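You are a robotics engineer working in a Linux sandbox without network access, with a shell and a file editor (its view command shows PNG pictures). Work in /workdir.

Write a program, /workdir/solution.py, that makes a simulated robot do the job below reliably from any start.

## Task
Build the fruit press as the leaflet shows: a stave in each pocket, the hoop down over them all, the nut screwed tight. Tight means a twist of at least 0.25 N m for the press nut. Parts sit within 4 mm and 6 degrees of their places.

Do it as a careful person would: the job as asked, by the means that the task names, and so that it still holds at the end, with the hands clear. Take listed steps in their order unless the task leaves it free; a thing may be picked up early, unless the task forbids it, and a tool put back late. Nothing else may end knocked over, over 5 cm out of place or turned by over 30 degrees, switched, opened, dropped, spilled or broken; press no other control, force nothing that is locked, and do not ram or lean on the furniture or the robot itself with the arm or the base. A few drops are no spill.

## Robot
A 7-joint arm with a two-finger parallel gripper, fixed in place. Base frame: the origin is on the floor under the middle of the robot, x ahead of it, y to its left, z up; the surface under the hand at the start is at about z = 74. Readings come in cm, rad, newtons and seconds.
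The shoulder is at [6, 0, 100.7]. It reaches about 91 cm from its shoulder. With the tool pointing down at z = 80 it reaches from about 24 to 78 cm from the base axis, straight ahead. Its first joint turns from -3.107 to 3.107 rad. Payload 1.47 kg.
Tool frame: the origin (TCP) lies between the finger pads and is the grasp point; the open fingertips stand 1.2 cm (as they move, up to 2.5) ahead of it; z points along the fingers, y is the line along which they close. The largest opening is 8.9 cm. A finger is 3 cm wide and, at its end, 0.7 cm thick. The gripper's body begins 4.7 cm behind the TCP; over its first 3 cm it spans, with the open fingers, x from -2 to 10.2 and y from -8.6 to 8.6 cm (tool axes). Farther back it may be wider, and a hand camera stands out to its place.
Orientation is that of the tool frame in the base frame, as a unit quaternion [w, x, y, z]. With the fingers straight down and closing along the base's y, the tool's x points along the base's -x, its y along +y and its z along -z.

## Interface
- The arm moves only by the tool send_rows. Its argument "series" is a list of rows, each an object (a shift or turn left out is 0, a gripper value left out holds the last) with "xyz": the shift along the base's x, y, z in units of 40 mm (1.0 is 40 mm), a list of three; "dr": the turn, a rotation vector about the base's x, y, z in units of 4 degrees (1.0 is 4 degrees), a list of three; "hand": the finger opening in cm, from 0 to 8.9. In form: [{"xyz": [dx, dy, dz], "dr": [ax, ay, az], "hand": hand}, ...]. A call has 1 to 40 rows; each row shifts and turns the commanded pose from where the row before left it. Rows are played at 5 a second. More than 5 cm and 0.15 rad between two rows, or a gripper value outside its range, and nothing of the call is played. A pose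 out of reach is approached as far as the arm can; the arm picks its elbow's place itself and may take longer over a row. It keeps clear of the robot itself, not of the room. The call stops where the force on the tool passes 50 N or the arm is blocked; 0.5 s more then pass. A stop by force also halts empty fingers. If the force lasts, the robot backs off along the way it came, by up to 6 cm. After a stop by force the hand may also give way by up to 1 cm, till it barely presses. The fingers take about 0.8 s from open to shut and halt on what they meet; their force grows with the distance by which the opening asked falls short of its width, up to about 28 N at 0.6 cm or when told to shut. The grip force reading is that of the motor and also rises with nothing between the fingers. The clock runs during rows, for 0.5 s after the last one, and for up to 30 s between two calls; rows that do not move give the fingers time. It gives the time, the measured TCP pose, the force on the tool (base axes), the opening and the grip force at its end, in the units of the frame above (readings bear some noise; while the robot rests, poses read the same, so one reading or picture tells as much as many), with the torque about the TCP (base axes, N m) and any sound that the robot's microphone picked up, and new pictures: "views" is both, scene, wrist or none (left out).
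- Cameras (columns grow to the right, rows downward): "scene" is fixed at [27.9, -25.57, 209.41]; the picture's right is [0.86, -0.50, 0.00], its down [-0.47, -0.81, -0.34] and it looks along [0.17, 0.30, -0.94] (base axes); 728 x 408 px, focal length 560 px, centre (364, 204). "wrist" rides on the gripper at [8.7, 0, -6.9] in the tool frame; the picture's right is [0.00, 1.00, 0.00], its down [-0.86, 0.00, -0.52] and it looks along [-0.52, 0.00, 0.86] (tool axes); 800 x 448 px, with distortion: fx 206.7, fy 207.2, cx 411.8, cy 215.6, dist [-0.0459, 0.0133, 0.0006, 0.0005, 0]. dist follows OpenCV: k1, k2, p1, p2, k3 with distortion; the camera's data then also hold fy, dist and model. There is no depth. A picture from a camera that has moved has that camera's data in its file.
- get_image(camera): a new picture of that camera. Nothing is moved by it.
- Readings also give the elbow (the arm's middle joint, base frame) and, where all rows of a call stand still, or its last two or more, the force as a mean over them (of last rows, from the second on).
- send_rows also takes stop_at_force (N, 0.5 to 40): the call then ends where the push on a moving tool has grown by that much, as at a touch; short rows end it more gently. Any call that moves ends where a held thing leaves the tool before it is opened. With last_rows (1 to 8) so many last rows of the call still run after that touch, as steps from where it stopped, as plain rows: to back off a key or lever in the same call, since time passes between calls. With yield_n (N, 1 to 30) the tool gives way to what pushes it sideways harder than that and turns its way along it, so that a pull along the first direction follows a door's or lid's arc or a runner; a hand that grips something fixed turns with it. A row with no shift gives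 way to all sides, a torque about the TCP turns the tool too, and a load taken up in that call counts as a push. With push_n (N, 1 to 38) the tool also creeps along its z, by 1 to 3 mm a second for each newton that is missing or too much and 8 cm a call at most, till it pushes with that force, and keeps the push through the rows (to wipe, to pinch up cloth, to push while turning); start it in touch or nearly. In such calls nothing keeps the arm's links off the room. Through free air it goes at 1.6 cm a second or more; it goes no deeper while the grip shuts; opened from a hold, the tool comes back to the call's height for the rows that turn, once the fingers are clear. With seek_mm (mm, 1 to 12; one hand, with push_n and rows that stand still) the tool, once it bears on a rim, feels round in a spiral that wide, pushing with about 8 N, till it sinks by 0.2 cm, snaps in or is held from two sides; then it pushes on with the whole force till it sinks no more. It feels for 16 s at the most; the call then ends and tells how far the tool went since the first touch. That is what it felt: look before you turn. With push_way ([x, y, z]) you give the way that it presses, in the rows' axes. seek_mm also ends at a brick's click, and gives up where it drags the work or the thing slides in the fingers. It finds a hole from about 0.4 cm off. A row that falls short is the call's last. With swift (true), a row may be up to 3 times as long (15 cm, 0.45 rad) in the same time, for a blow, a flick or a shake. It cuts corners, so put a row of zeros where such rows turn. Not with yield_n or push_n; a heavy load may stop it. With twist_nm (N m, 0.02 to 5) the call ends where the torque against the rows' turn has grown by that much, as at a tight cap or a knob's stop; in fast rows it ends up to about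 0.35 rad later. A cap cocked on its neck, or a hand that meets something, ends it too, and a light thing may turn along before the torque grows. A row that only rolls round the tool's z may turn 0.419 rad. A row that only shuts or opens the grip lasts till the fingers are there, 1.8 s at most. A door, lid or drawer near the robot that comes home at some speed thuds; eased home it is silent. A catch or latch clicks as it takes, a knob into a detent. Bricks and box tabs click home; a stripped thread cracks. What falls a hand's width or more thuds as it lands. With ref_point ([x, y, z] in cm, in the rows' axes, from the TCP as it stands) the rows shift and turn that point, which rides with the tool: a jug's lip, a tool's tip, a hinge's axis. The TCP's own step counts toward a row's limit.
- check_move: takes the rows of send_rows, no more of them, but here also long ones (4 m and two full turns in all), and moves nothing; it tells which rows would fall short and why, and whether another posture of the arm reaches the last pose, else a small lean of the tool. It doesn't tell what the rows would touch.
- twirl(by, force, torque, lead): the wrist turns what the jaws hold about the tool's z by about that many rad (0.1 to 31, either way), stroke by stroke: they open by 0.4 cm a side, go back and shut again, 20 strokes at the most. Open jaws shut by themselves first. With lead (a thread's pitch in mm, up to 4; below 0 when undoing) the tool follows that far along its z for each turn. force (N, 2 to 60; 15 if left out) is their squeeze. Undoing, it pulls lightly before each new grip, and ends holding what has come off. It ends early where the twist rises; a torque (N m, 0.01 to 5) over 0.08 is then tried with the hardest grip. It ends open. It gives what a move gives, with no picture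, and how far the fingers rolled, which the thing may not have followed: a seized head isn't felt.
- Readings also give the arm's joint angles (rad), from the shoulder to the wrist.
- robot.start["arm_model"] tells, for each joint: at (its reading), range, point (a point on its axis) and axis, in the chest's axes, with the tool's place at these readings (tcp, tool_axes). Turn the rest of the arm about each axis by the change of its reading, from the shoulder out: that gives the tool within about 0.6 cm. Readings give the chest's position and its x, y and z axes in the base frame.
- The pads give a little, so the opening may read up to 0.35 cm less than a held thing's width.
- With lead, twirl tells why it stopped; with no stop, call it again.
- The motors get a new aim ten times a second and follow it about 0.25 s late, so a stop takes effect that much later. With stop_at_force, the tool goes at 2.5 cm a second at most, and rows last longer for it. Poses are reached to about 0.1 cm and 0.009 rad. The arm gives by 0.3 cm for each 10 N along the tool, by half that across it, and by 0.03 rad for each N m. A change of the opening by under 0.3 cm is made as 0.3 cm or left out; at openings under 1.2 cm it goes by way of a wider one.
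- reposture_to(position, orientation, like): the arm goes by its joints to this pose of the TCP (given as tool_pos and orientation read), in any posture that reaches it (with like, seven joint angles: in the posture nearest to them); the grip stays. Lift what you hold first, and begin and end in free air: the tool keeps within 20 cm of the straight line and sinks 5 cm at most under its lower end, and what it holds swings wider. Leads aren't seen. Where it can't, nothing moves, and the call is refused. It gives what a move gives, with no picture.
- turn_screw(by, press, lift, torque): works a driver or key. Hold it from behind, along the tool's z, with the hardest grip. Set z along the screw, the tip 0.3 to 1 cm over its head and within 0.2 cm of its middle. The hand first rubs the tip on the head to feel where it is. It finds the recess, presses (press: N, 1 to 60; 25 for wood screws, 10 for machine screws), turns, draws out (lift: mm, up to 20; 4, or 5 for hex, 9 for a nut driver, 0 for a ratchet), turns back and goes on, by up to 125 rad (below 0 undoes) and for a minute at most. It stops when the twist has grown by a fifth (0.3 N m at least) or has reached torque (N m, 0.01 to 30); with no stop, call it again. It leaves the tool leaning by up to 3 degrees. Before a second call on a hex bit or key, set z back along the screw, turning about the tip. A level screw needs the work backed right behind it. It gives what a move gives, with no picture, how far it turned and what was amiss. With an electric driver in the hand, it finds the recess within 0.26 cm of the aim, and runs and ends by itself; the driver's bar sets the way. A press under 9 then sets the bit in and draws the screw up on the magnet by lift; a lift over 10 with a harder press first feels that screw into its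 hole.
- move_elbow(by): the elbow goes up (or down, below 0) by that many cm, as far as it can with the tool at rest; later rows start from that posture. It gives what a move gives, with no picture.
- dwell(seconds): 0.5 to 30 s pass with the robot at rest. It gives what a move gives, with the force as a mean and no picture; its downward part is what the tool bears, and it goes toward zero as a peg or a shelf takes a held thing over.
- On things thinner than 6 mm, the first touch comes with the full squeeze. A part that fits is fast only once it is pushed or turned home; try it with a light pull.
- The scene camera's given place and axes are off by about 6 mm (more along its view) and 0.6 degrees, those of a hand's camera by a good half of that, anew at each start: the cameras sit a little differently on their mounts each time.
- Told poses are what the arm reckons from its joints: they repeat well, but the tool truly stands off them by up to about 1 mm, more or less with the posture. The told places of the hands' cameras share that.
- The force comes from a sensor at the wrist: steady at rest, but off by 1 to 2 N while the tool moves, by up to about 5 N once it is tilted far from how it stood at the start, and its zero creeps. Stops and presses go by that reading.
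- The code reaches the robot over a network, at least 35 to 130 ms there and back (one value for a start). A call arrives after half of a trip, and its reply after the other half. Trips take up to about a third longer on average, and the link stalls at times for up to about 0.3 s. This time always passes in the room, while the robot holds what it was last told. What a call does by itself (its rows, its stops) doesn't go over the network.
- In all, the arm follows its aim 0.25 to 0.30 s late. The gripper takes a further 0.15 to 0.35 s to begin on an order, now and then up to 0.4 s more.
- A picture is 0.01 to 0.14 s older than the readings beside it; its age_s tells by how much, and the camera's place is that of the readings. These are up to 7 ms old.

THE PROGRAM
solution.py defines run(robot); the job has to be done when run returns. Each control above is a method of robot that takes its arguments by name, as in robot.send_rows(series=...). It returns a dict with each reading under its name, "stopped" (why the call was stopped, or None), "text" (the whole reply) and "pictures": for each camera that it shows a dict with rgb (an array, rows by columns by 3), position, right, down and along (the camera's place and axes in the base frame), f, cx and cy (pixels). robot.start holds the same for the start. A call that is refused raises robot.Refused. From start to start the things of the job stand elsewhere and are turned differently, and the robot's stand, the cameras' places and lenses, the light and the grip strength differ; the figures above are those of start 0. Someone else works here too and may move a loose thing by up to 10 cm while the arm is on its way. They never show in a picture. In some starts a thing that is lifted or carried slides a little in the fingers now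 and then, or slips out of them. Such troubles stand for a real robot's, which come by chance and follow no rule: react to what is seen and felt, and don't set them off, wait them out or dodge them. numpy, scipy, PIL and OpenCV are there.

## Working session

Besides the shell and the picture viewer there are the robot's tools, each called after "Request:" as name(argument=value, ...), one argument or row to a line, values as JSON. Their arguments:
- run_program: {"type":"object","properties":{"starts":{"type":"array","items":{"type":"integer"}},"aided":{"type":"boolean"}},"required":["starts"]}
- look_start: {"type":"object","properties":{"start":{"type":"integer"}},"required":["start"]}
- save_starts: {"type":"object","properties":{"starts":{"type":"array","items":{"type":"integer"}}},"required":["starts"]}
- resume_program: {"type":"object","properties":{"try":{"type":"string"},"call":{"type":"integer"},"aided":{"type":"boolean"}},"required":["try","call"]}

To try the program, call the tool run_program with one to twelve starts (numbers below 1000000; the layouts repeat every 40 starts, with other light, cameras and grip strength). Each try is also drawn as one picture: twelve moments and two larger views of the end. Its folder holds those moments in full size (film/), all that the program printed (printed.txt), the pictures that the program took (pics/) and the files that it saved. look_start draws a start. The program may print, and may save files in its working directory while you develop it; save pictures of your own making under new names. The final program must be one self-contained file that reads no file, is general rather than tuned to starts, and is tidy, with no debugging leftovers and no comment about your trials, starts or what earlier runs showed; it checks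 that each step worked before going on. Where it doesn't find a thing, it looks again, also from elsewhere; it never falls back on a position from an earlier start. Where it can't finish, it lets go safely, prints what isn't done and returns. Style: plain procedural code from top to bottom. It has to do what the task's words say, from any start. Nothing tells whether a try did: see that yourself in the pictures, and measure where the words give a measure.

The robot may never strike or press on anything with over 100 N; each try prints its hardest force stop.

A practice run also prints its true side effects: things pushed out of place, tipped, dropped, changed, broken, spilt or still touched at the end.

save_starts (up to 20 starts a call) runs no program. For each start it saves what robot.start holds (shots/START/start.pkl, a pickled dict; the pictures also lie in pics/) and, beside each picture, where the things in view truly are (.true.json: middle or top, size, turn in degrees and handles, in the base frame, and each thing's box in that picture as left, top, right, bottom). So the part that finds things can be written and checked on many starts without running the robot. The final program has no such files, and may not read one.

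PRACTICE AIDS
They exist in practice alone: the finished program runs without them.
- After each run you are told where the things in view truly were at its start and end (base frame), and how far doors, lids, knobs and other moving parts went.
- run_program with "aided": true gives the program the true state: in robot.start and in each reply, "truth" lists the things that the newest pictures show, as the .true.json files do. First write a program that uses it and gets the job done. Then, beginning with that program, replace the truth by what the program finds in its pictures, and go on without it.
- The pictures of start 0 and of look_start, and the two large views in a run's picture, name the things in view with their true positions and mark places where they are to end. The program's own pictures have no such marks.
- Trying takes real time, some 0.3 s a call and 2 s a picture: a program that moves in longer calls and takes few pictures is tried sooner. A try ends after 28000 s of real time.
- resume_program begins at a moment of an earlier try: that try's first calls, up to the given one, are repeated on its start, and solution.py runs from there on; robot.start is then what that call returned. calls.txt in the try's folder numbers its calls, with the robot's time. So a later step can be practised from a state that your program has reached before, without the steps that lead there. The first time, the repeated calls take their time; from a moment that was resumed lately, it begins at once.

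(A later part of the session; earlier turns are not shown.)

```bash
cd /workdir && grep -h TEST runs/030_start61/log.txt | sed -E 's/ +/ /g' | cut -c1-150
```

```text
[5 14s] TEST False 24 [ 1.2 -1.3 -0.7 2.7 -0.8 1.4 0.7] -> [ 0.2 -0.9 0. 2.8 0. 1. 0. ] asked [ 0.2 -0.9 0. 2.8 -0. 1. 0. ]
[9 22s] TEST True 24 [ 1.1 -1.2 -0.7 2.8 -0.8 1.3 0.7] -> [ 0.2 -0.9 0. 2.8 -0. 1. 0. ] asked [ 0.2 -0.9 0. 2.8 -0. 1. 0. ]
[13 30s] TEST False 23 [ 0.4 -1.1 -0.8 2.7 -1.1 1. 0.8] -> [-0. -0.8 -0.5 2.8 -0.6 0.7 0.5] asked [-0.5 -0.7 0. 2.8 -0. 0.5 0. ]
[17 39s] TEST True 23 [ 0.4 -1. -0.8 2.7 -1. 1. 0.8] -> [-0.5 -0.7 -0. 2.8 -0. 0.6 0. ] asked [-0.5 -0.7 0. 2.8 -0. 0.6 0. ]
[21 47s] TEST False 28 [ 1.1 -1. -0.8 2.6 -0.8 1.2 0.7] -> [ 0.4 -0.7 -0.3 2.7 -0.3 0.9 0.2] asked [ 0.1 -0.6 0. 2.7 -0. 0.9 0. ]
[25 55s] TEST True 28 [ 1.1 -1. -0.8 2.6 -0.8 1.2 0.7] -> [ 0.1 -0.6 0. 2.7 0. 0.9 -0. ] asked [ 0.1 -0.6 0. 2.7 -0. 0.9 -0. ]
[29 64s] TEST False 30 [-1.1 -0.8 1.2 2.5 0.9 0.6 -0.1] -> [ 0.2 -0.3 -0.1 2.5 -0.7 0.5 1.1] asked [ 0. -0.3 0. 2.5 -0.6 0.4 1. ]
[33 74s] TEST True 30 [-1.1 -0.8 1.2 2.5 0.9 0.5 -0.1] -> [ 0. -0.3 0.1 2.6 -0.6 0.4 1. ] asked [ 0. -0.3 0. 2.6 -0.6 0.4 1. ]
[37 84s] TEST False 25 [ 1.7 -1.1 -1.2 2.6 1.2 -0.7 -1.9] -> [ 1.3 -0.6 -1.2 2.8 0.1 -0.3 -0.7] asked [ 0.1 -0.2 0. 2.5 1.9 0.3 -2.1]
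[41 95s] TEST True 25 [ 1.7 -1.1 -1.2 2.6 1.2 -0.7 -2. ] -> [ 0.1 -0.2 0. 2.5 1.9 0.3 -2.1] asked [ 0.1 -0.2 0. 2.5 1.9 0.3 -2.1]
[45 109s] TEST False 46 [-1.2 0.9 1.4 1.8 -2. 1.1 1.6] -> [ 0.4 0.5 -0.8 1.9 -1. 0.1 1.5] asked [-0.2 0.4 -0.1 1.8 -1.4 0.4 1.7]
[49 120s] TEST True 46 [-1.2 0.9 1.4 1.8 -2. 1.1 1.6] -> [-0.2 0.4 -0.1 1.8 -1.4 0.4 1.7] asked [-0.2 0.4 -0.1 1.8 -1.4 0.4 1.7]
[53 132s] TEST False 39 [ 1.1 0.1 -1.1 2.2 0.3 0.4 -0.2] -> [ 0.1 0.1 -0.1 2.3 0.1 0.4 -0.1] asked [-0. 0.1 0. 2.3 0.1 0.4 -0. ]
[57 141s] TEST True 39 [-0.3 0. 0.3 2.3 -0. 0.3 0. ] -> [-0.3 0. 0.3 2.3 -0. 0.3 0. ] asked [ 0. 0. -0. 2.3 -0. 0.3 0. ]
[61 154s] TEST False 46 [ 0.9 0.8 -1.7 1.9 1. 1.8 0.6] -> [-0.4 0.1 0.1 2. 0.4 1.3 1.1] asked [-0.4 0.1 0. 2. 0.4 1.3 1.1]
[65 166s] TEST True 46 [ 0.9 0.8 -1.7 1.9 1. 1.8 0.6] -> [-0.3 0.1 -0. 2. 0.4 1.3 1.1] asked [-0.4 0.1 0. 2. 0.4 1.3 1.1]
[69 178s] TEST False 42 [ 1.5 -0.7 -1.4 2.1 -0.5 1.2 -1.1] -> [ 0.2 -0.1 -0.3 2.1 0.3 1.1 -1.8] asked [-0.1 -0.1 -0. 2.1 0.3 1.1 -1.8]
[73 190s] TEST True 42 [ 1.5 -0.8 -1.4 2.1 -0.5 1.2 -1.1] -> [-0.1 -0.1 -0. 2.1 0.3 1.1 -1.8] asked [-0.1 -0.1 -0. 2.1 0.3 1.1 -1.8]
[77 200s] TEST False 28 [ 0.8 -1. -1. 2.6 -0.7 0.9 0.2] -> [-0.4 -0.6 0.2 2.6 0.6 0.8 -0.8] asked [-0.2 -0.5 -0. 2.7 0.4 0.8 -0.7]
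[81 208s] TEST True 28 [ 0.8 -1. -0.9 2.6 -0.7 0.9 0.1] -> [-0.1 -0.6 -0. 2.7 0.4 0.8 -0.7] asked [-0.2 -0.6 -0. 2.7 0.4 0.8 -0.7]
```

```bash
cd /workdir && cat src/[a-z]_*.py > solution.py && cat src/[a-z]_*.py > /tmp/sol.py && python3 /tmp/lint.py; awk 'length>120' src/*.py; wc -l solution.py; python3 -c "import ast;ast.parse(open('solution.py').read())"; grep -n "open(\|pickle\|truth\|imwrite\|\.save" solution.py; diff /tmp/final_A.py solution.py
```

```text
unused ['run']
dups []
go unused set() undefined {'hand', 'step'} shadows set()
travel unused set() undefined {'hand'} shadows set()
1805 Counter({120: 2})
34 []
1804 solution.py
13a14
> from scipy.optimize import least_squares
604a606,612
> def stretch_of(tools):
>     """How far the wrist is from the shoulder at a tool pose, or at each of several."""
>     fingers, out = tools[..., :3, 2], tools[..., :3, 3] - arm.shoulder
>     along = (out * fingers).sum(-1)
>     return np.hypot(np.sqrt(np.maximum((out ** 2).sum(-1) - along ** 2, 0)) - 7.6, along - 24.7)
> 
> 
608,610c616
<     along = (out * fingers).sum(1)
<     stretch = np.hypot(np.sqrt(np.maximum((out ** 2).sum(1) - along ** 2, 0)) - 7.6, along - 24.7)
<     lean = np.arccos(np.clip(-fingers[:, 2], -1, 1))
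---
>     stretch, lean = stretch_of(tools), np.arccos(np.clip(-fingers[:, 2], -1, 1))
721a728,745
> def tool_at(joints):
>     """The tool's pose at these joint angles."""
>     model, frame = arm.model, arm.chest
>     for angle, at, point, axis in zip(joints, model["at"], model["point"], model["axis"]):
>         frame = frame @ pose(point, rot(np.multiply(axis, angle - at))) @ pose(np.negative(point))
>     return frame @ pose(model["tcp"], np.transpose(model["tool_axes"]))
> 
> 
> def plain_posture(tool):
>     """The joint angles for a pose with the elbow up and the arm as nearly in one plane as it can be."""
>     def error(joints):
>         there = tool_at(joints)
>         return np.r_[(there - tool)[:3, 3] / 30, turn_of(there @ inverse(tool)), 0.03 * joints[2], 0.01 * joints[4]]
> 
>     guess, limits = [bearing(tool[:3, 3]), 0, 0, 2, 0, 1.2, -lean_and_roll(tool)[1]], np.transpose(arm.model["range"])
>     return least_squares(error, np.clip(guess, *limits), bounds=limits).x
> 
> 
723c747
<     """Go by the joints to a pose, with the elbow up and the arm in one plane."""
---
>     """Go by the joints to a pose, in the plain posture."""
725,726c749
<     like = [float(bearing(tool[:3, 3])), 0, 0, 2, 0, 1.2, -float(lean_and_roll(tool)[1])]
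<     call("reposture_to", position=tool[:3, 3].tolist(), orientation=[w, x, y, z], like=like)
---
>     call("reposture_to", position=tool[:3, 3].tolist(), orientation=[w, x, y, z], like=plain_posture(tool).tolist())
731c754,757
<     """Take out the twist that the arm gathers on its way, before a joint runs into its stop."""
---
>     """Take out the twist that the arm gathers on its way, before a joint runs into its stop.
> 
>     For a change of posture the hand rises clear of things, and until the elbow is no longer tightly folded.
>     """
736c762,765
<         feel(shifted(arm.aim, UP * max(0, dip(terrain(5), arm.aim, laden_skin(arm.opening)) + 5.5)), 10, 0.5)
---
>         roomy = shifted(arm.aim, UP * max(0, dip(terrain(5), arm.aim, laden_skin(arm.opening)) + 5.5))
>         while stretch_of(roomy) < 28:
>             roomy = shifted(roomy, UP)
>         feel(roomy, 10, 0.5)
1067c1096,1097
<     arm.shoulder = np.add(start["chest position"], np.dot(start["arm_model"]["point"][0], start["chest axes"]))
---
>     arm.model, arm.chest = start["arm_model"], pose(start["chest position"], np.transpose(start["chest axes"]))
>     arm.shoulder = apply(arm.chest, np.array(arm.model["point"][0]))
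1682c1712
<     for _ in range(3):
---
>     for _ in range(5):
```

Request:
run_program(
  starts=[101,82,84,86,88,89,92,93,94,107,110,112],
)

```text
start 101: the program ran to its end; ended at 1207 s after 547 calls; force stops 0; side effects: none; picture: runs/031_start101/film.png
truly, at the start (base frame, cm): press pan middle [40.5, -18.8, 81.3], turned 146.0 degrees; stave middle [34.3, 15.4, 78.8], turned -6.0 degrees; stave middle [38.7, 14.9, 78.8], turned -6.0 degrees; stave middle [43.2, 14.5, 78.8], turned -6.0 degrees; stave middle [33.6, 9.0, 78.8], turned -6.0 degrees; stave middle [38.1, 8.6, 78.8], turned -6.0 degrees; stave middle [42.6, 8.1, 78.8], turned -6.0 degrees; stave middle [33.0, 2.7, 78.8], turned -6.0 degrees; stave middle [37.4, 2.2, 78.8], turned -6.0 degrees; stave middle [41.9, 1.8, 78.8], turned -6.0 degrees; stave middle [47.0, 7.7, 78.8], turned -6.0 degrees; basket hoop middle [55.2, -45.3, 75.9], turned -90.0 degrees; strainer disc middle [42.5, -40.8, 75.7], turned -90.0 degrees; pressing plate middle [40.8, -56.6, 77.1], turned 29.0 degrees; spacer block middle [34.3, -40.2, 76.6], turned 33.0 degrees; thrust washer middle [29.0, -46.9, 75.1], turned 69.0 degrees
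truly, at the end (base frame, cm): press pan middle [40.5, -18.8, 81.3], turned 146.0 degrees; stave middle [38.2, -14.6, 81.2], turned -70.0 degrees; stave middle [41.4, -14.5, 81.2], turned -106.0 degrees; stave middle [38.7, -24.5, 81.2], turned -106.0 degrees; stave middle [36.0, -22.7, 81.2], turned -142.0 degrees; stave middle [34.8, -19.6, 81.2], turned -178.0 degrees; stave middle [35.7, -16.6, 81.2], turned -34.0 degrees; stave middle [41.9, -24.3, 81.2], turned -69.0 degrees; basket hoop middle [40.1, -19.4, 84.3], turned -33.0 degrees; pressing plate middle [40.0, -19.4, 80.9], turned 55.0 degrees; spacer block middle [40.0, -19.4, 84.6], turned 65.0 degrees; thrust washer middle [40.1, -19.4, 86.6], turned 10.0 degrees; press nut middle [40.1, -19.4, 88.2], turned -144.0 degrees; stave board middle [44.0, 8.0, 75.3], turned -96.0 degrees; press leaflet middle [72.8, -8.4, 87.3], turned -94.0 degrees; press parts board middle [46.2, -47.4, 74.5], turned -90.0 degrees
The press is built.

start 82: the program ran to its end; ended at 1240 s after 563 calls; force stops 0; side effects: none; picture: runs/031_start82/film.png
truly, at the start (base frame, cm): press pan middle [49.1, 12.7, 81.3], turned 31.0 degrees; stave middle [28.1, 32.4, 78.8], turned 46.0 degrees; stave middle [31.3, 35.7, 78.8], turned 46.0 degrees; stave middle [34.4, 38.9, 78.8], turned 46.0 degrees; stave middle [32.7, 28.0, 78.8], turned 46.0 degrees; stave middle [35.9, 31.2, 78.8], turned 46.0 degrees; stave middle [39.0, 34.4, 78.8], turned 46.0 degrees; stave middle [37.3, 23.5, 78.8], turned 46.0 degrees; stave middle [40.4, 26.7, 78.8], turned 46.0 degrees; stave middle [43.6, 29.9, 78.8], turned 46.0 degrees; stave middle [42.2, 37.6, 78.8], turned 46.0 degrees; basket hoop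 middle [87.4, -0.9, 75.9], turned 145.0 degrees; strainer disc middle [73.9, 9.5, 75.7], turned 10.0 degrees; pressing plate middle [77.4, -11.5, 77.1], turned -46.0 degrees; spacer block middle [57.6, -11.4, 76.2], turned -21.0 degrees; thrust washer middle [65.2, -12.8, 75.4], turned -46.0 degrees
truly, at the end (base frame, cm): press pan middle [49.1, 12.7, 81.3], turned 31.0 degrees; stave middle [49.8, 8.3, 81.2], turned -77.0 degrees; stave middle [52.6, 10.0, 81.2], turned -41.0 degrees; stave middle [44.7, 16.8, 81.2], turned -41.0 degrees; stave middle [43.5, 13.8, 81.2], turned -5.0 degrees; stave middle [44.2, 10.7, 81.2], turned -149.0 degrees; stave middle [53.1, 16.1, 81.2], turned 31.0 degrees; stave middle [50.7, 18.1, 81.2], turned 67.0 degrees; stave middle [47.5, 18.4, 81.2], turned 103.0 degrees; stave middle [46.6, 8.6, 81.2], turned -113.0 degrees; basket hoop middle [48.7, 13.4, 84.3], turned -148.0 degrees; pressing plate middle [48.7, 13.4, 80.9], turned -14.0 degrees; spacer block middle [48.7, 13.4, 84.6], turned -4.0 degrees; thrust washer middle [48.7, 13.4, 86.6], turned -14.0 degrees; press nut middle [48.7, 13.4, 88.2], turned -100.0 degrees; stave board middle [40.0, 35.5, 75.3], turned -44.0 degrees
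The press is built.

start 84: the program ran to its end; ended at 1137 s after 533 calls; force stops 0; side effects: none; picture: runs/031_start84/film.png
truly, at the start (base frame, cm): press pan middle [48.6, 24.1, 81.3], turned 154.0 degrees; stave middle [17.2, 39.0, 78.8], turned 48.0 degrees; stave middle [20.1, 42.4, 78.8], turned 48.0 degrees; stave middle [23.1, 45.8, 78.8], turned 48.0 degrees; stave middle [22.0, 34.8, 78.8], turned 48.0 degrees; stave middle [24.9, 38.2, 78.8], turned 48.0 degrees; stave middle [27.9, 41.5, 78.8], turned 48.0 degrees; stave middle [26.7, 30.5, 78.8], turned 48.0 degrees; stave middle [29.7, 33.9, 78.8], turned 48.0 degrees; stave middle [32.7, 37.3, 78.8], turned 48.0 degrees; stave middle [30.9, 44.9, 78.8], turned 48.0 degrees; basket hoop middle [80.7, 6.8, 75.9], turned -20.0 degrees; strainer disc middle [59.1, 7.1, 75.7], turned 123.0 degrees; pressing plate middle [67.8, -2.6, 77.1], turned -50.0 degrees; spacer block middle [51.1, 2.2, 76.6], turned -50.0 degrees; thrust washer middle [56.0, -1.7, 75.4], turned -30.0 degrees
truly, at the end (base frame, cm): press pan middle [48.7, 24.1, 81.3], turned 154.0 degrees; stave middle [51.9, 27.1, 81.2], turned -134.0 degrees; stave middle [53.5, 24.3, 81.2], turned 10.0 degrees; stave middle [50.8, 18.8, 81.2], turned -62.0 degrees; stave middle [47.6, 18.2, 81.2], turned -98.0 degrees; stave middle [44.7, 19.6, 81.2], turned -134.0 degrees; stave middle [43.2, 22.4, 81.2], turned 10.0 degrees; stave middle [43.6, 25.6, 81.2], turned -26.0 degrees; stave middle [53.0, 21.1, 81.2], turned -26.0 degrees; basket hoop middle [48.3, 23.4, 84.3], turned -25.0 degrees; pressing plate middle [48.3, 23.4, 80.9], turned -13.0 degrees; spacer block middle [48.3, 23.3,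 84.6], turned -15.0 degrees; thrust washer middle [48.4, 23.4, 86.6], turned 4.0 degrees; press nut middle [48.3, 23.4, 88.2], turned 93.0 degrees; press parts board middle [66.9, 4.0, 74.5], turned -50.0 degrees; press leaflet middle [68.6, 49.7, 87.3], turned -54.0 degrees
The press is built.

start 86: the program crashed; ended at 7724 s after 2617 calls; force stops 0; side effects: press stave2 is still touched; picture: runs/031_start86/film.png
truly, at the start (base frame, cm): press pan middle [58.4, 18.3, 81.3], turned 31.0 degrees; stave middle [35.3, 38.8, 78.8], turned 44.0 degrees; stave middle [38.5, 41.9, 78.8], turned 44.0 degrees; stave middle [41.8, 45.0, 78.8], turned 44.0 degrees; stave middle [39.7, 34.2, 78.8], turned 44.0 degrees; stave middle [42.9, 37.3, 78.8], turned 44.0 degrees; stave middle [46.2, 40.4, 78.8], turned 44.0 degrees; stave middle [44.1, 29.6, 78.8], turned 44.0 degrees; stave middle [47.3, 32.7, 78.8], turned 44.0 degrees; stave middle [50.6, 35.8, 78.8], turned 44.0 degrees; stave middle [49.5, 43.5, 78.8], turned 44.0 degrees; basket hoop middle [91.6, 7.1, 75.9], turned -43.0 degrees; strainer disc middle [79.7, 1.0, 75.7], turned -43.0 degrees; pressing plate middle [88.6, -7.3, 77.1], turned -43.0 degrees; spacer block middle [68.8, -0.1, 76.1], turned -117.0 degrees; thrust washer middle [74.6, -6.3, 75.4], turned 41.0 degrees
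truly, at the end (base frame, cm): press pan middle [58.2, 18.5, 81.3], turned 31.0 degrees; stave middle [61.7, 15.7, 81.2], turned -41.0 degrees; stave middle [59.0, 14.1, 81.2], turned -77.0 degrees; stave middle [56.6, 22.1, 94.0], turned -165.0 degrees; stave middle [52.6, 19.6, 81.2], turned -5.0 degrees; stave middle [53.9, 22.5, 81.2], turned -41.0 degrees; stave middle [53.4, 16.5, 81.2], turned -149.0 degrees; stave middle [59.9, 23.9, 81.2], turned 67.0 degrees; stave middle [62.3, 21.8, 81.2], turned 31.0 degrees; stave middle [56.7, 24.2, 81.2], turned 103.0 degrees; stave middle [55.8, 14.4, 81.2], turned -113.0 degrees; basket hoop middle [91.6, 7.1, 75.9], turned -43.0 degrees; pressing plate middle [57.8, 19.2, 80.9], turned -29.0 degrees; press nut middle [76.0, -17.9, 75.5], turned -41.0 degrees; stave board middle [47.2, 41.4, 75.3], turned -46.0 degrees; press leaflet middle [82.0, 48.2, 87.3], turned -42.0 degrees
stave 1: it is not in its place
stave 1: it is no longer where it was
stave 1: the fingers cannot reach it
stave 0: it is not in its place
stave 9: it is not in its place
stave 9: it is no longer where it was
stave 7: it is not in its place
stave 6: it is not in its place
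stave 6: the fingers missed it
stave 6: the fingers missed it
stave 6: the fingers missed it
stave 6: the fingers missed it
stave 6: the fingers cannot reach it
stave 6: the fingers cannot reach it
stave 6: it is no longer where it was
stave 6: the fingers missed it
stave 6: it is no longer where it was
stave 6: the fingers cannot reach it
stave 8: it does not go in
stave 8: it does not go in
stave 8: it does not go in
stave 8: it does not go in
stave 8: it does not go in
stave 8: it does not go in
stave 8: it does not go in
stave 8: it does not go in
stave 8: it does not go in
stave 8: it does not go in
stave 8: it does not go in
stave 8: it does not go in
stave 8: it does not go in
Traceback (most recent call last):
  File "solution.py", line 1791, in run
    fill_pocket(turn @ pose((5.2, 0, 3.4)))
    ~~~~~~~~~~~^^^^^^^^^^^^^^^^^^^^^^^^^^^^
  File "solution.py", line 1767, in fill_pocket
    return install(name, STAVE, seat, put_stave)
  File "solution.py", line 1750, in install
    put(place)
    ~~~^^^^^^^
  File "solution.py", line 1497, in put_stave
    hover(seat, pose(5.3 * outward + 2.4 * UP))
    ~~~~~^^^^^^^^^^^^^^^^^^^^^^^^^^^^^^^^^^^^^^
  File "solution.py", line 1439, in hover
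    bring(goal)
    ~~~~~^^^^^^
  File "solution.py", line 1412, in bring
    travel(*[tool_for(each) for each in way])
    ~~~~~~^^^^^^^^^^^^^^^^^^^^^^^^^^^^^^^^^^^
  File "solution.py", line 776, in travel
    poses += between(poses[-1], goal, 2.0 if arm.held else 3.0, arc=wide)
             ~~~~~~~^^^^^^^^^^^^^^^^^^^^^^^^^^^^^^^^^^^^^^^^^^^^^^^^^^^^^
  File "solution.py", line 635, in between
    for share in np.arange(1, count + 1) / count:
                 ~~~~~~~~~^^^^^^^^^^^^^^
numpy._core._exceptions._ArrayMemoryError: Unable to allocate 9.19 PiB for an array with shape (1293727365254370,) and data type int64

start 88: the program ran to its end; ended at 1601 s after 724 calls; force stops 0; side effects: none; picture: runs/031_start88/film.png
truly, at the start (base frame, cm): press pan middle [68.9, 21.5, 81.3], turned 36.0 degrees; stave middle [34.2, 39.9, 78.8], turned 27.0 degrees; stave middle [38.3, 41.9, 78.8], turned 27.0 degrees; stave middle [42.3, 43.9, 78.8], turned 27.0 degrees; stave middle [37.1, 34.2, 78.8], turned 27.0 degrees; stave middle [41.1, 36.2, 78.8], turned 27.0 degrees; stave middle [45.2, 38.2, 78.8], turned 27.0 degrees; stave middle [40.0, 28.4, 78.8], turned 27.0 degrees; stave middle [44.0, 30.5, 78.8], turned 27.0 degrees; stave middle [48.0, 32.5, 78.8], turned 27.0 degrees; stave middle [49.2, 40.2, 78.8], turned 27.0 degrees; basket hoop middle [90.7, 9.7, 75.9], turned -45.0 degrees; strainer disc middle [78.6, 4.0, 75.7], turned -45.0 degrees; pressing plate middle [87.2, -4.6, 77.1], turned -45.0 degrees; spacer block middle [70.2, -1.2, 76.6], turned -45.0 degrees; thrust washer middle [75.1, -6.0, 75.4], turned -45.0 degrees
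truly, at the end (base frame, cm): press pan middle [65.8, 21.0, 81.3], turned 52.0 degrees; stave middle [70.1, 23.0, 81.2], turned 16.0 degrees; stave middle [70.1, 19.8, 81.2], turned -20.0 degrees; stave middle [68.1, 17.2, 81.2], turned -56.0 degrees; stave middle [65.0, 16.4, 81.2], turned -92.0 degrees; stave middle [62.0, 17.4, 81.2], turned -128.0 degrees; stave middle [60.3, 23.3, 81.2], turned -20.0 degrees; stave middle [60.2, 20.1, 81.2], turned 16.0 degrees; stave middle [68.4, 25.6, 81.2], turned -128.0 degrees; stave middle [62.3, 25.8, 81.2], turned -56.0 degrees; basket hoop middle [65.1, 21.4, 84.3], turned 52.0 degrees; pressing plate middle [65.2, 21.5, 80.9], turned -23.0 degrees; spacer block middle [65.2, 21.5, 84.6], turned -23.0 degrees; thrust washer middle [65.2, 21.5, 86.6], turned -23.0 degrees; press nut middle [65.2, 21.5, 88.2], turned -94.0 degrees; press leaflet middle [79.3, 49.5, 87.3], turned -51.0 degrees
strainer: the pan has been moved out of reach
strainer: the pan has been moved out of reach
strainer: it slipped out of the fingers
The press is built.

start 89: the program ran to its end; ended at 1259 s after 576 calls; force stops 0; side effects: none; picture: runs/031_start89/film.png
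truly, at the start (base frame, cm): press pan middle [54.6, 30.3, 81.3], turned -133.0 degrees; stave middle [21.9, 49.5, 78.8], turned 35.0 degrees; stave middle [25.6, 52.1, 78.8], turned 35.0 degrees; stave middle [29.3, 54.7, 78.8], turned 35.0 degrees; stave middle [25.6, 44.3, 78.8], turned 35.0 degrees; stave middle [29.3, 46.9, 78.8], turned 35.0 degrees; stave middle [33.0, 49.5, 78.8], turned 35.0 degrees; stave middle [29.3, 39.0, 78.8], turned 35.0 degrees; stave middle [33.0, 41.6, 78.8], turned 35.0 degrees; stave middle [36.7, 44.2, 78.8], turned 35.0 degrees; stave middle [36.7, 52.0, 78.8], turned 35.0 degrees; basket hoop middle [81.2, 18.1, 75.9], turned -46.0 degrees; strainer disc middle [68.9, 12.5, 75.7], turned -46.0 degrees; pressing plate middle [77.4, 3.8, 77.1], turned -46.0 degrees; spacer block middle [58.2, 11.4, 76.2], turned 67.0 degrees; thrust washer middle [87.7, 6.5, 75.4], turned 137.0 degrees
truly, at the end (base frame, cm): press pan middle [54.6, 30.3, 81.3], turned -133.0 degrees; stave middle [50.1, 28.8, 81.2], turned 11.0 degrees; stave middle [50.5, 31.9, 81.2], turned -25.0 degrees; stave middle [57.7, 25.2, 81.2], turned -61.0 degrees; stave middle [54.6, 24.6, 81.2], turned -97.0 degrees; stave middle [51.6, 25.9, 81.2], turned -133.0 degrees; stave middle [59.9, 27.6, 81.2], turned -25.0 degrees; basket hoop middle [55.2, 29.8, 84.3], turned 47.0 degrees; pressing plate middle [55.2, 29.7, 80.9], turned -13.0 degrees; spacer block middle [55.2, 29.7, 84.6], turned 159.0 degrees; thrust washer middle [55.2, 29.8, 86.6], turned 167.0 degrees; press nut middle [55.2, 29.8, 88.2], turned 98.0 degrees; press leaflet middle [78.2, 55.4, 87.3], turned -43.0 degrees; press parts board middle [76.1, 10.3, 74.5], turned -46.0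 degrees; stave board middle [34.2, 50.3, 75.3], turned -55.0 degrees
spacer: it slipped out of the fingers
The press is built.

start 92: the program ran to its end; ended at 1219 s after 544 calls; force stops 0; side effects: none; picture: runs/031_start92/film.png
truly, at the start (base frame, cm): press pan middle [48.8, 18.1, 81.3], turned -14.0 degrees; stave middle [16.5, 34.9, 78.8], turned 46.0 degrees; stave middle [19.6, 38.2, 78.8], turned 46.0 degrees; stave middle [22.7, 41.4, 78.8], turned 46.0 degrees; stave middle [21.1, 30.5, 78.8], turned 46.0 degrees; stave middle [24.2, 33.8, 78.8], turned 46.0 degrees; stave middle [27.3, 37.0, 78.8], turned 46.0 degrees; stave middle [25.7, 26.1, 78.8], turned 46.0 degrees; stave middle [28.8, 29.3, 78.8], turned 46.0 degrees; stave middle [31.9, 32.6, 78.8], turned 46.0 degrees; stave middle [30.4, 40.3, 78.8], turned 46.0 degrees; basket hoop middle [85.4, 5.0, 75.9], turned 159.0 degrees; strainer disc middle [65.7, 3.3, 75.7], turned -132.0 degrees; pressing plate middle [73.1, -9.8, 77.1], turned -47.0 degrees; spacer block middle [54.2, -1.0, 76.1], turned -167.0 degrees; thrust washer middle [72.4, 13.0, 75.4], turned 146.0 degrees
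truly, at the end (base frame, cm): press pan middle [48.8, 18.1, 81.3], turned -14.0 degrees; stave middle [52.3, 14.9, 81.2], turned -50.0 degrees; stave middle [49.3, 13.7, 81.2], turned -86.0 degrees; stave middle [46.2, 14.5, 81.2], turned -122.0 degrees; stave middle [44.2, 17.0, 81.2], turned 22.0 degrees; stave middle [44.0, 20.2, 81.2], turned -14.0 degrees; stave middle [53.8, 20.8, 81.2], turned 21.0 degrees; stave middle [54.0, 17.6, 81.2], turned -14.0 degrees; stave middle [45.7, 22.9, 81.2], turned -50.0 degrees; basket hoop middle [49.1, 18.9, 84.3], turned 165.0 degrees; pressing plate middle [49.0, 18.9, 80.9], turned -2.0 degrees; spacer block middle [49.0, 18.9, 84.6], turned 158.0 degrees; thrust washer middle [49.0, 18.9, 86.6], turned 163.0 degrees; press nut middle [49.0, 18.9, 88.2], turned -87.0 degrees; press leaflet middle [67.5, 45.5, 87.3], turned -55.0 degrees; stave board middle [28.3, 38.0, 75.3], turned -44.0 degrees
The press is built.

start 93: the program ran to its end; ended at 1179 s after 549 calls; force stops 0; side effects: none; picture: runs/031_start93/film.png
truly, at the start (base frame, cm): press pan middle [54.6, 30.6, 81.3], turned 62.0 degrees; stave middle [20.6, 44.1, 78.8], turned 36.0 degrees; stave middle [24.3, 46.7, 78.8], turned 36.0 degrees; stave middle [27.9, 49.4, 78.8], turned 36.0 degrees; stave middle [24.3, 38.9, 78.8], turned 36.0 degrees; stave middle [28.0, 41.5, 78.8], turned 36.0 degrees; stave middle [31.6, 44.2, 78.8], turned 36.0 degrees; stave middle [28.0, 33.7, 78.8], turned 36.0 degrees; stave middle [31.7, 36.3, 78.8], turned 36.0 degrees; stave middle [35.4, 39.0, 78.8], turned 36.0 degrees; stave middle [35.3, 46.8, 78.8], turned 36.0 degrees; basket hoop middle [81.4, 14.4, 75.9],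 turned 45.0 degrees; strainer disc middle [65.1, 8.7, 75.7], turned -45.0 degrees; pressing plate middle [75.0, -3.8, 77.1], turned -35.0 degrees; spacer block middle [54.1, 7.6, 76.1], turned -90.0 degrees; thrust washer middle [58.8, -1.6, 75.4], turned 75.0 degrees
truly, at the end (base frame, cm): press pan middle [54.6, 30.6, 81.3], turned 62.0 degrees; stave middle [58.6, 33.2, 81.2], turned 26.0 degrees; stave middle [59.1, 30.1, 81.2], turned -10.0 degrees; stave middle [57.5, 27.3, 81.2], turned -46.0 degrees; stave middle [54.7, 25.9, 81.2], turned -82.0 degrees; stave middle [51.5, 26.4, 81.2], turned -118.0 degrees; stave middle [48.8, 31.9, 81.2], turned -11.0 degrees; stave middle [49.2, 28.8, 81.2], turned 26.0 degrees; stave middle [53.2, 36.2, 81.2], turned -82.0 degrees; stave middle [56.4, 35.6, 81.2], turned -118.0 degrees; stave middle [50.4, 34.8, 81.2], turned -46.0 degrees; basket hoop middle [54.0, 31.0, 84.3], turned 61.0 degrees; pressing plate middle [54.0, 31.1, 80.9], turned -5.0 degrees; spacer block middle [54.0, 31.0, 84.6], turned -145.0 degrees; thrust washer middle [54.0, 31.0, 86.6], turned 106.0 degrees; press nut middle [53.9, 31.0, 88.2], turned 95.0 degrees
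The press is built.

start 94: the program ran to its end; ended at 1313 s after 573 calls; force stops 0; side effects: none; picture: runs/031_start94/film.png
truly, at the start (base frame, cm): press pan middle [49.6, -26.0, 81.3], turned 78.0 degrees; stave middle [33.1, 8.4, 78.8], turned -1.0 degrees; stave middle [37.6, 8.3, 78.8], turned -1.0 degrees; stave middle [42.1, 8.2, 78.8], turned -1.0 degrees; stave middle [33.0, 2.0, 78.8], turned -1.0 degrees; stave middle [37.5, 1.9, 78.8], turned -1.0 degrees; stave middle [42.0, 1.8, 78.8], turned -1.0 degrees; stave middle [32.9, -4.4, 78.8], turned -1.0 degrees; stave middle [37.4, -4.5, 78.8], turned -1.0 degrees; stave middle [41.9, -4.6, 78.8], turned -1.0 degrees; stave middle [46.5, 1.7, 78.8], turned -1.0 degrees; basket hoop middle [54.7, -50.2, 75.9], turned -87.0 degrees; strainer disc middle [41.9, -46.2, 75.7], turned -87.0 degrees; pressing plate middle [41.3, -64.5, 77.1], turned 162.0 degrees; spacer block middle [31.6, -39.9, 76.2], turned -84.0 degrees; thrust washer middle [31.7, -46.9, 75.4], turned -100.0 degrees
truly, at the end (base frame, cm): press pan middle [45.2, -17.3, 81.3], turned 83.0 degrees; stave middle [49.4, -16.3, 81.2], turned -169.0 degrees; stave middle [49.0, -19.5, 81.2], turned -25.0 degrees; stave middle [46.9, -21.8, 81.2], turned -61.0 degrees; stave middle [43.7, -22.3, 81.2], turned -97.0 degrees; stave middle [40.8, -21.0, 81.2], turned -133.0 degrees; stave middle [39.6, -15.0, 81.2], turned 155.0 degrees; stave middle [41.9, -12.6, 81.2], turned 119.0 degrees; stave middle [45.0, -12.1, 81.2], turned 83.0 degrees; stave middle [39.3, -18.2, 81.2], turned -170.0 degrees; basket hoop middle [44.4, -17.2, 84.3], turned -99.0 degrees; pressing plate middle [44.3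, -17.2, 80.9], turned -169.0 degrees; spacer block middle [44.4, -17.3, 84.6], turned -63.0 degrees; thrust washer middle [44.4, -17.3, 86.6], turned -65.0 degrees; press nut middle [44.4, -17.2, 88.2], turned 42.0 degrees; stave board middle [43.4, 1.8, 75.3], turned -91.0 degrees
The press is built.

start 107: the program ran to its end; ended at 1336 s after 567 calls; force stops 0; side effects: none; picture: runs/031_start107/film.png
truly, at the start (base frame, cm): press pan middle [64.1, 34.3, 81.3], turned -109.0 degrees; stave middle [31.6, 50.0, 78.8], turned 37.0 degrees; stave middle [35.2, 52.7, 78.8], turned 37.0 degrees; stave middle [38.8, 55.4, 78.8], turned 37.0 degrees; stave middle [35.4, 44.9, 78.8], turned 37.0 degrees; stave middle [39.0, 47.5, 78.8], turned 37.0 degrees; stave middle [42.6, 50.2, 78.8], turned 37.0 degrees; stave middle [39.3, 39.7, 78.8], turned 37.0 degrees; stave middle [42.9, 42.4, 78.8], turned 37.0 degrees; stave middle [46.5, 45.1, 78.8], turned 37.0 degrees; stave middle [46.3, 52.9, 78.8], turned 37.0 degrees; basket hoop middle [85.7, 16.2, 75.9], turned -46.0 degrees; strainer disc middle [70.8, 13.7, 75.7], turned -40.0 degrees; pressing plate middle [78.8, 3.8, 77.1], turned 55.0 degrees; spacer block middle [65.0, 5.6, 76.6], turned -46.0 degrees; thrust washer middle [69.8, 0.7, 75.4], turned -46.0 degrees
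truly, at the end (base frame, cm): press pan middle [59.8, 31.7, 81.3], turned -110.0 degrees; stave middle [56.3, 28.5, 81.2], turned -146.0 degrees; stave middle [55.3, 31.6, 81.2], turned -2.0 degrees; stave middle [56.4, 34.6, 81.2], turned -38.0 degrees; stave middle [64.8, 34.4, 81.2], turned -146.0 degrees; stave middle [64.7, 28.3, 81.2], turned -38.0 degrees; stave middle [62.0, 26.5, 81.2], turned -74.0 degrees; stave middle [58.8, 26.6, 81.2], turned -110.0 degrees; stave middle [65.7, 31.3, 81.2], turned -2.0 degrees; basket hoop middle [60.6, 31.4, 84.3], turned 71.0 degrees; pressing plate middle [60.6, 31.5, 80.9], turned 78.0 degrees; spacer block middle [60.5, 31.4, 84.6], turned -20.0 degrees; thrust washer middle [60.5, 31.4, 86.6], turned -20.0 degrees; press nut middle [60.5, 31.5, 88.2], turned 95.0 degrees; press leaflet middle [85.5, 51.7, 87.3], turned -48.0 degrees; stave board middle [43.8, 51.1, 75.3], turned -53.0 degrees
The press is built.

start 110: the program ran to its end; ended at 1457 s after 670 calls; force stops 0; side effects: none; picture: runs/031_start110/film.png
truly, at the start (base frame, cm): press pan middle [40.0, -31.7, 81.3], turned -33.0 degrees; stave middle [35.7, 4.7, 78.8], turned -6.0 degrees; stave middle [40.2, 4.2, 78.8], turned -6.0 degrees; stave middle [44.7, 3.8, 78.8], turned -6.0 degrees; stave middle [35.1, -1.7, 78.8], turned -6.0 degrees; stave middle [39.6, -2.1, 78.8], turned -6.0 degrees; stave middle [44.1, -2.6, 78.8], turned -6.0 degrees; stave middle [34.5, -8.1, 78.8], turned -6.0 degrees; stave middle [39.0, -8.5, 78.8], turned -6.0 degrees; stave middle [43.4, -8.9, 78.8], turned -6.0 degrees; stave middle [48.5, -3.0, 78.8], turned -6.0 degrees; basket hoop middle [54.9, -59.7, 75.9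], turned -85.0 degrees; strainer disc middle [41.9, -56.2, 75.7], turned -85.0 degrees; pressing plate middle [43.0, -68.4, 77.1], turned -85.0 degrees; spacer block middle [32.2, -54.8, 76.6], turned -85.0 degrees; thrust washer middle [33.3, -62.6, 75.4], turned 59.0 degrees
truly, at the end (base frame, cm): press pan middle [40.0, -31.7, 81.3], turned -33.0 degrees; stave middle [42.2, -35.9, 81.2], turned -69.0 degrees; stave middle [39.0, -36.1, 81.2], turned -105.0 degrees; stave middle [36.3, -34.4, 81.2], turned -141.0 degrees; stave middle [35.2, -31.3, 81.2], turned -177.0 degrees; stave middle [38.6, -26.2, 81.2], turned -69.0 degrees; stave middle [41.8, -26.1, 81.2], turned -105.0 degrees; stave middle [45.6, -30.9, 81.2], turned 3.0 degrees; stave middle [44.7, -33.9, 81.2], turned -33.0 degrees; stave middle [36.1, -28.2, 81.2], turned 147.0 degrees; basket hoop middle [40.4, -31.1, 84.3], turned -33.0 degrees; pressing plate middle [40.4, -31.0, 80.9], turned -72.0 degrees; spacer block middle [40.4, -31.0, 84.6], turned -75.0 degrees; thrust washer middle [40.4, -31.1, 86.6], turned 72.0 degrees; press nut middle [40.4, -31.1, 88.2], turned 23.0 degrees; stave board middle [45.7, -2.8, 75.3], turned -95.0 degrees
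stave 6: it slipped out of the fingers
The press is built.

start 112: the program ran to its end; ended at 1157 s after 544 calls; force stops 0; side effects: none; picture: runs/031_start112/film.png
truly, at the start (base frame, cm): press pan middle [52.5, -16.8, 81.3], turned -98.0 degrees; stave middle [36.0, 18.9, 78.8], turned -3.0 degrees; stave middle [40.5, 18.7, 78.8], turned -3.0 degrees; stave middle [45.0, 18.4, 78.8], turned -3.0 degrees; stave middle [35.6, 12.5, 78.8], turned -3.0 degrees; stave middle [40.1, 12.3, 78.8], turned -3.0 degrees; stave middle [44.6, 12.0, 78.8], turned -3.0 degrees; stave middle [35.2, 6.1, 78.8], turned -3.0 degrees; stave middle [39.7, 5.9, 78.8], turned -3.0 degrees; stave middle [44.2, 5.6, 78.8], turned -3.0 degrees; stave middle [49.1, 11.7, 78.8], turned -3.0 degrees; basket hoop middle [59.9, -54.1, 75.9], turned -63.0 degrees; strainer disc middle [44.4, -38.4, 75.7], turned -178.0 degrees; pressing plate middle [57.6, -36.4, 77.1], turned -79.0 degrees; spacer block middle [32.7, -39.6, 76.6], turned -88.0 degrees; thrust washer middle [38.3, -53.5, 75.4], turned -154.0 degrees
truly, at the end (base frame, cm): press pan middle [52.5, -16.8, 81.3], turned -98.0 degrees; stave middle [49.8, -20.6, 81.2], turned -134.0 degrees; stave middle [48.2, -17.8, 81.2], turned -170.0 degrees; stave middle [48.6, -14.6, 81.2], turned -26.0 degrees; stave middle [50.8, -12.3, 81.2], turned -62.0 degrees; stave middle [54.0, -11.8, 81.2], turned -98.0 degrees; stave middle [56.9, -13.2, 81.2], turned -134.0 degrees; stave middle [58.4, -16.0, 81.2], turned -170.0 degrees; stave middle [55.8, -21.5, 81.2], turned -62.0 degrees; stave middle [52.6, -22.1, 81.2], turned -98.0 degrees; stave middle [58.0, -19.1, 81.2], turned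 -26.0 degrees; basket hoop middle [53.3, -16.9, 84.3], turned 82.0 degrees; pressing plate middle [53.2, -16.9, 80.9], turned -68.0 degrees; spacer block middle [53.3, -16.9, 84.6], turned -49.0 degrees; thrust washer middle [53.3, -16.8, 86.6], turned -120.0 degrees; press nut middle [53.3, -16.9, 88.2], turned -138.0 degrees
The press is built.
```

View /workdir/runs/031_start86/film.png

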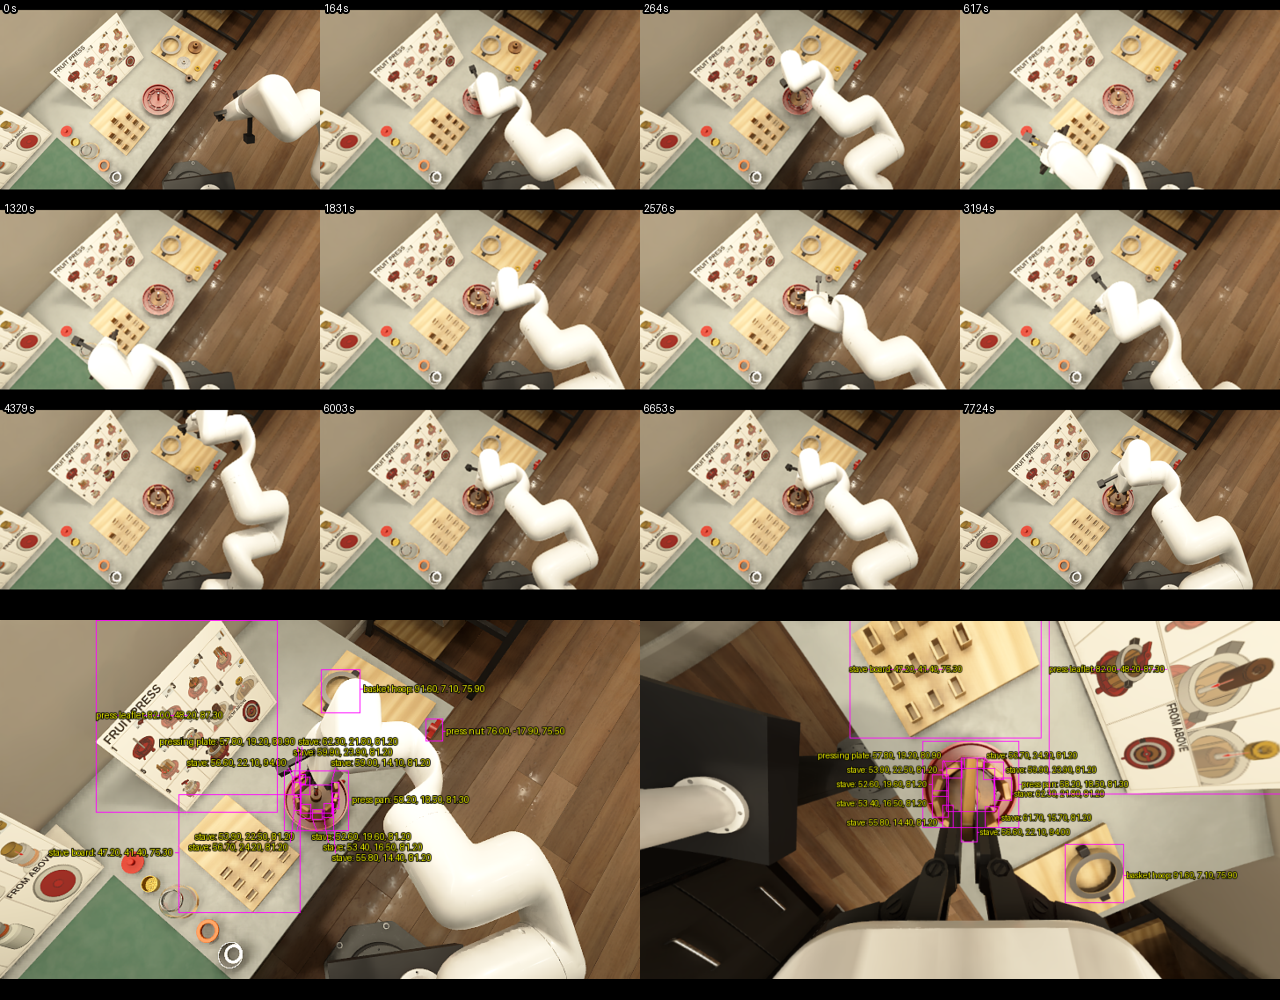

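```bash
cd /workdir; cp solution.py /tmp/final_B.py; ls runs/031_start86; ls runs/031_start86/pics | wc -l; sed -n 1,5p runs/031_start86/calls.txt | cut -c1-300; cat dev/show.sh
```

```text
calls.txt
film
film.png
pics
printed.txt
solution.py
1090
1 1.8 s send_rows
2 5.6 s reposture_to
3 9.0 s send_rows
4 9.1 s get_image
5 15.8 s send_rows
show () 
{ 
    awk -F'[[ ]' -v a=$2 -v b=$3 '$2>=a && $2<=b' runs/$1/log.txt | grep -v "fit PAN" | sed -E "s/ +/ /g; s/send_rows/sr/; s/\{.stop_at_force.: ([0-9.]+)\}/f\1/; s/ T \[[^]]*\]//; s/\[ /[/g; s/ \]/]/g; s/stopped in row ([0-9]+): the force.*/STOP\1/" | cut -c1-150
}
```

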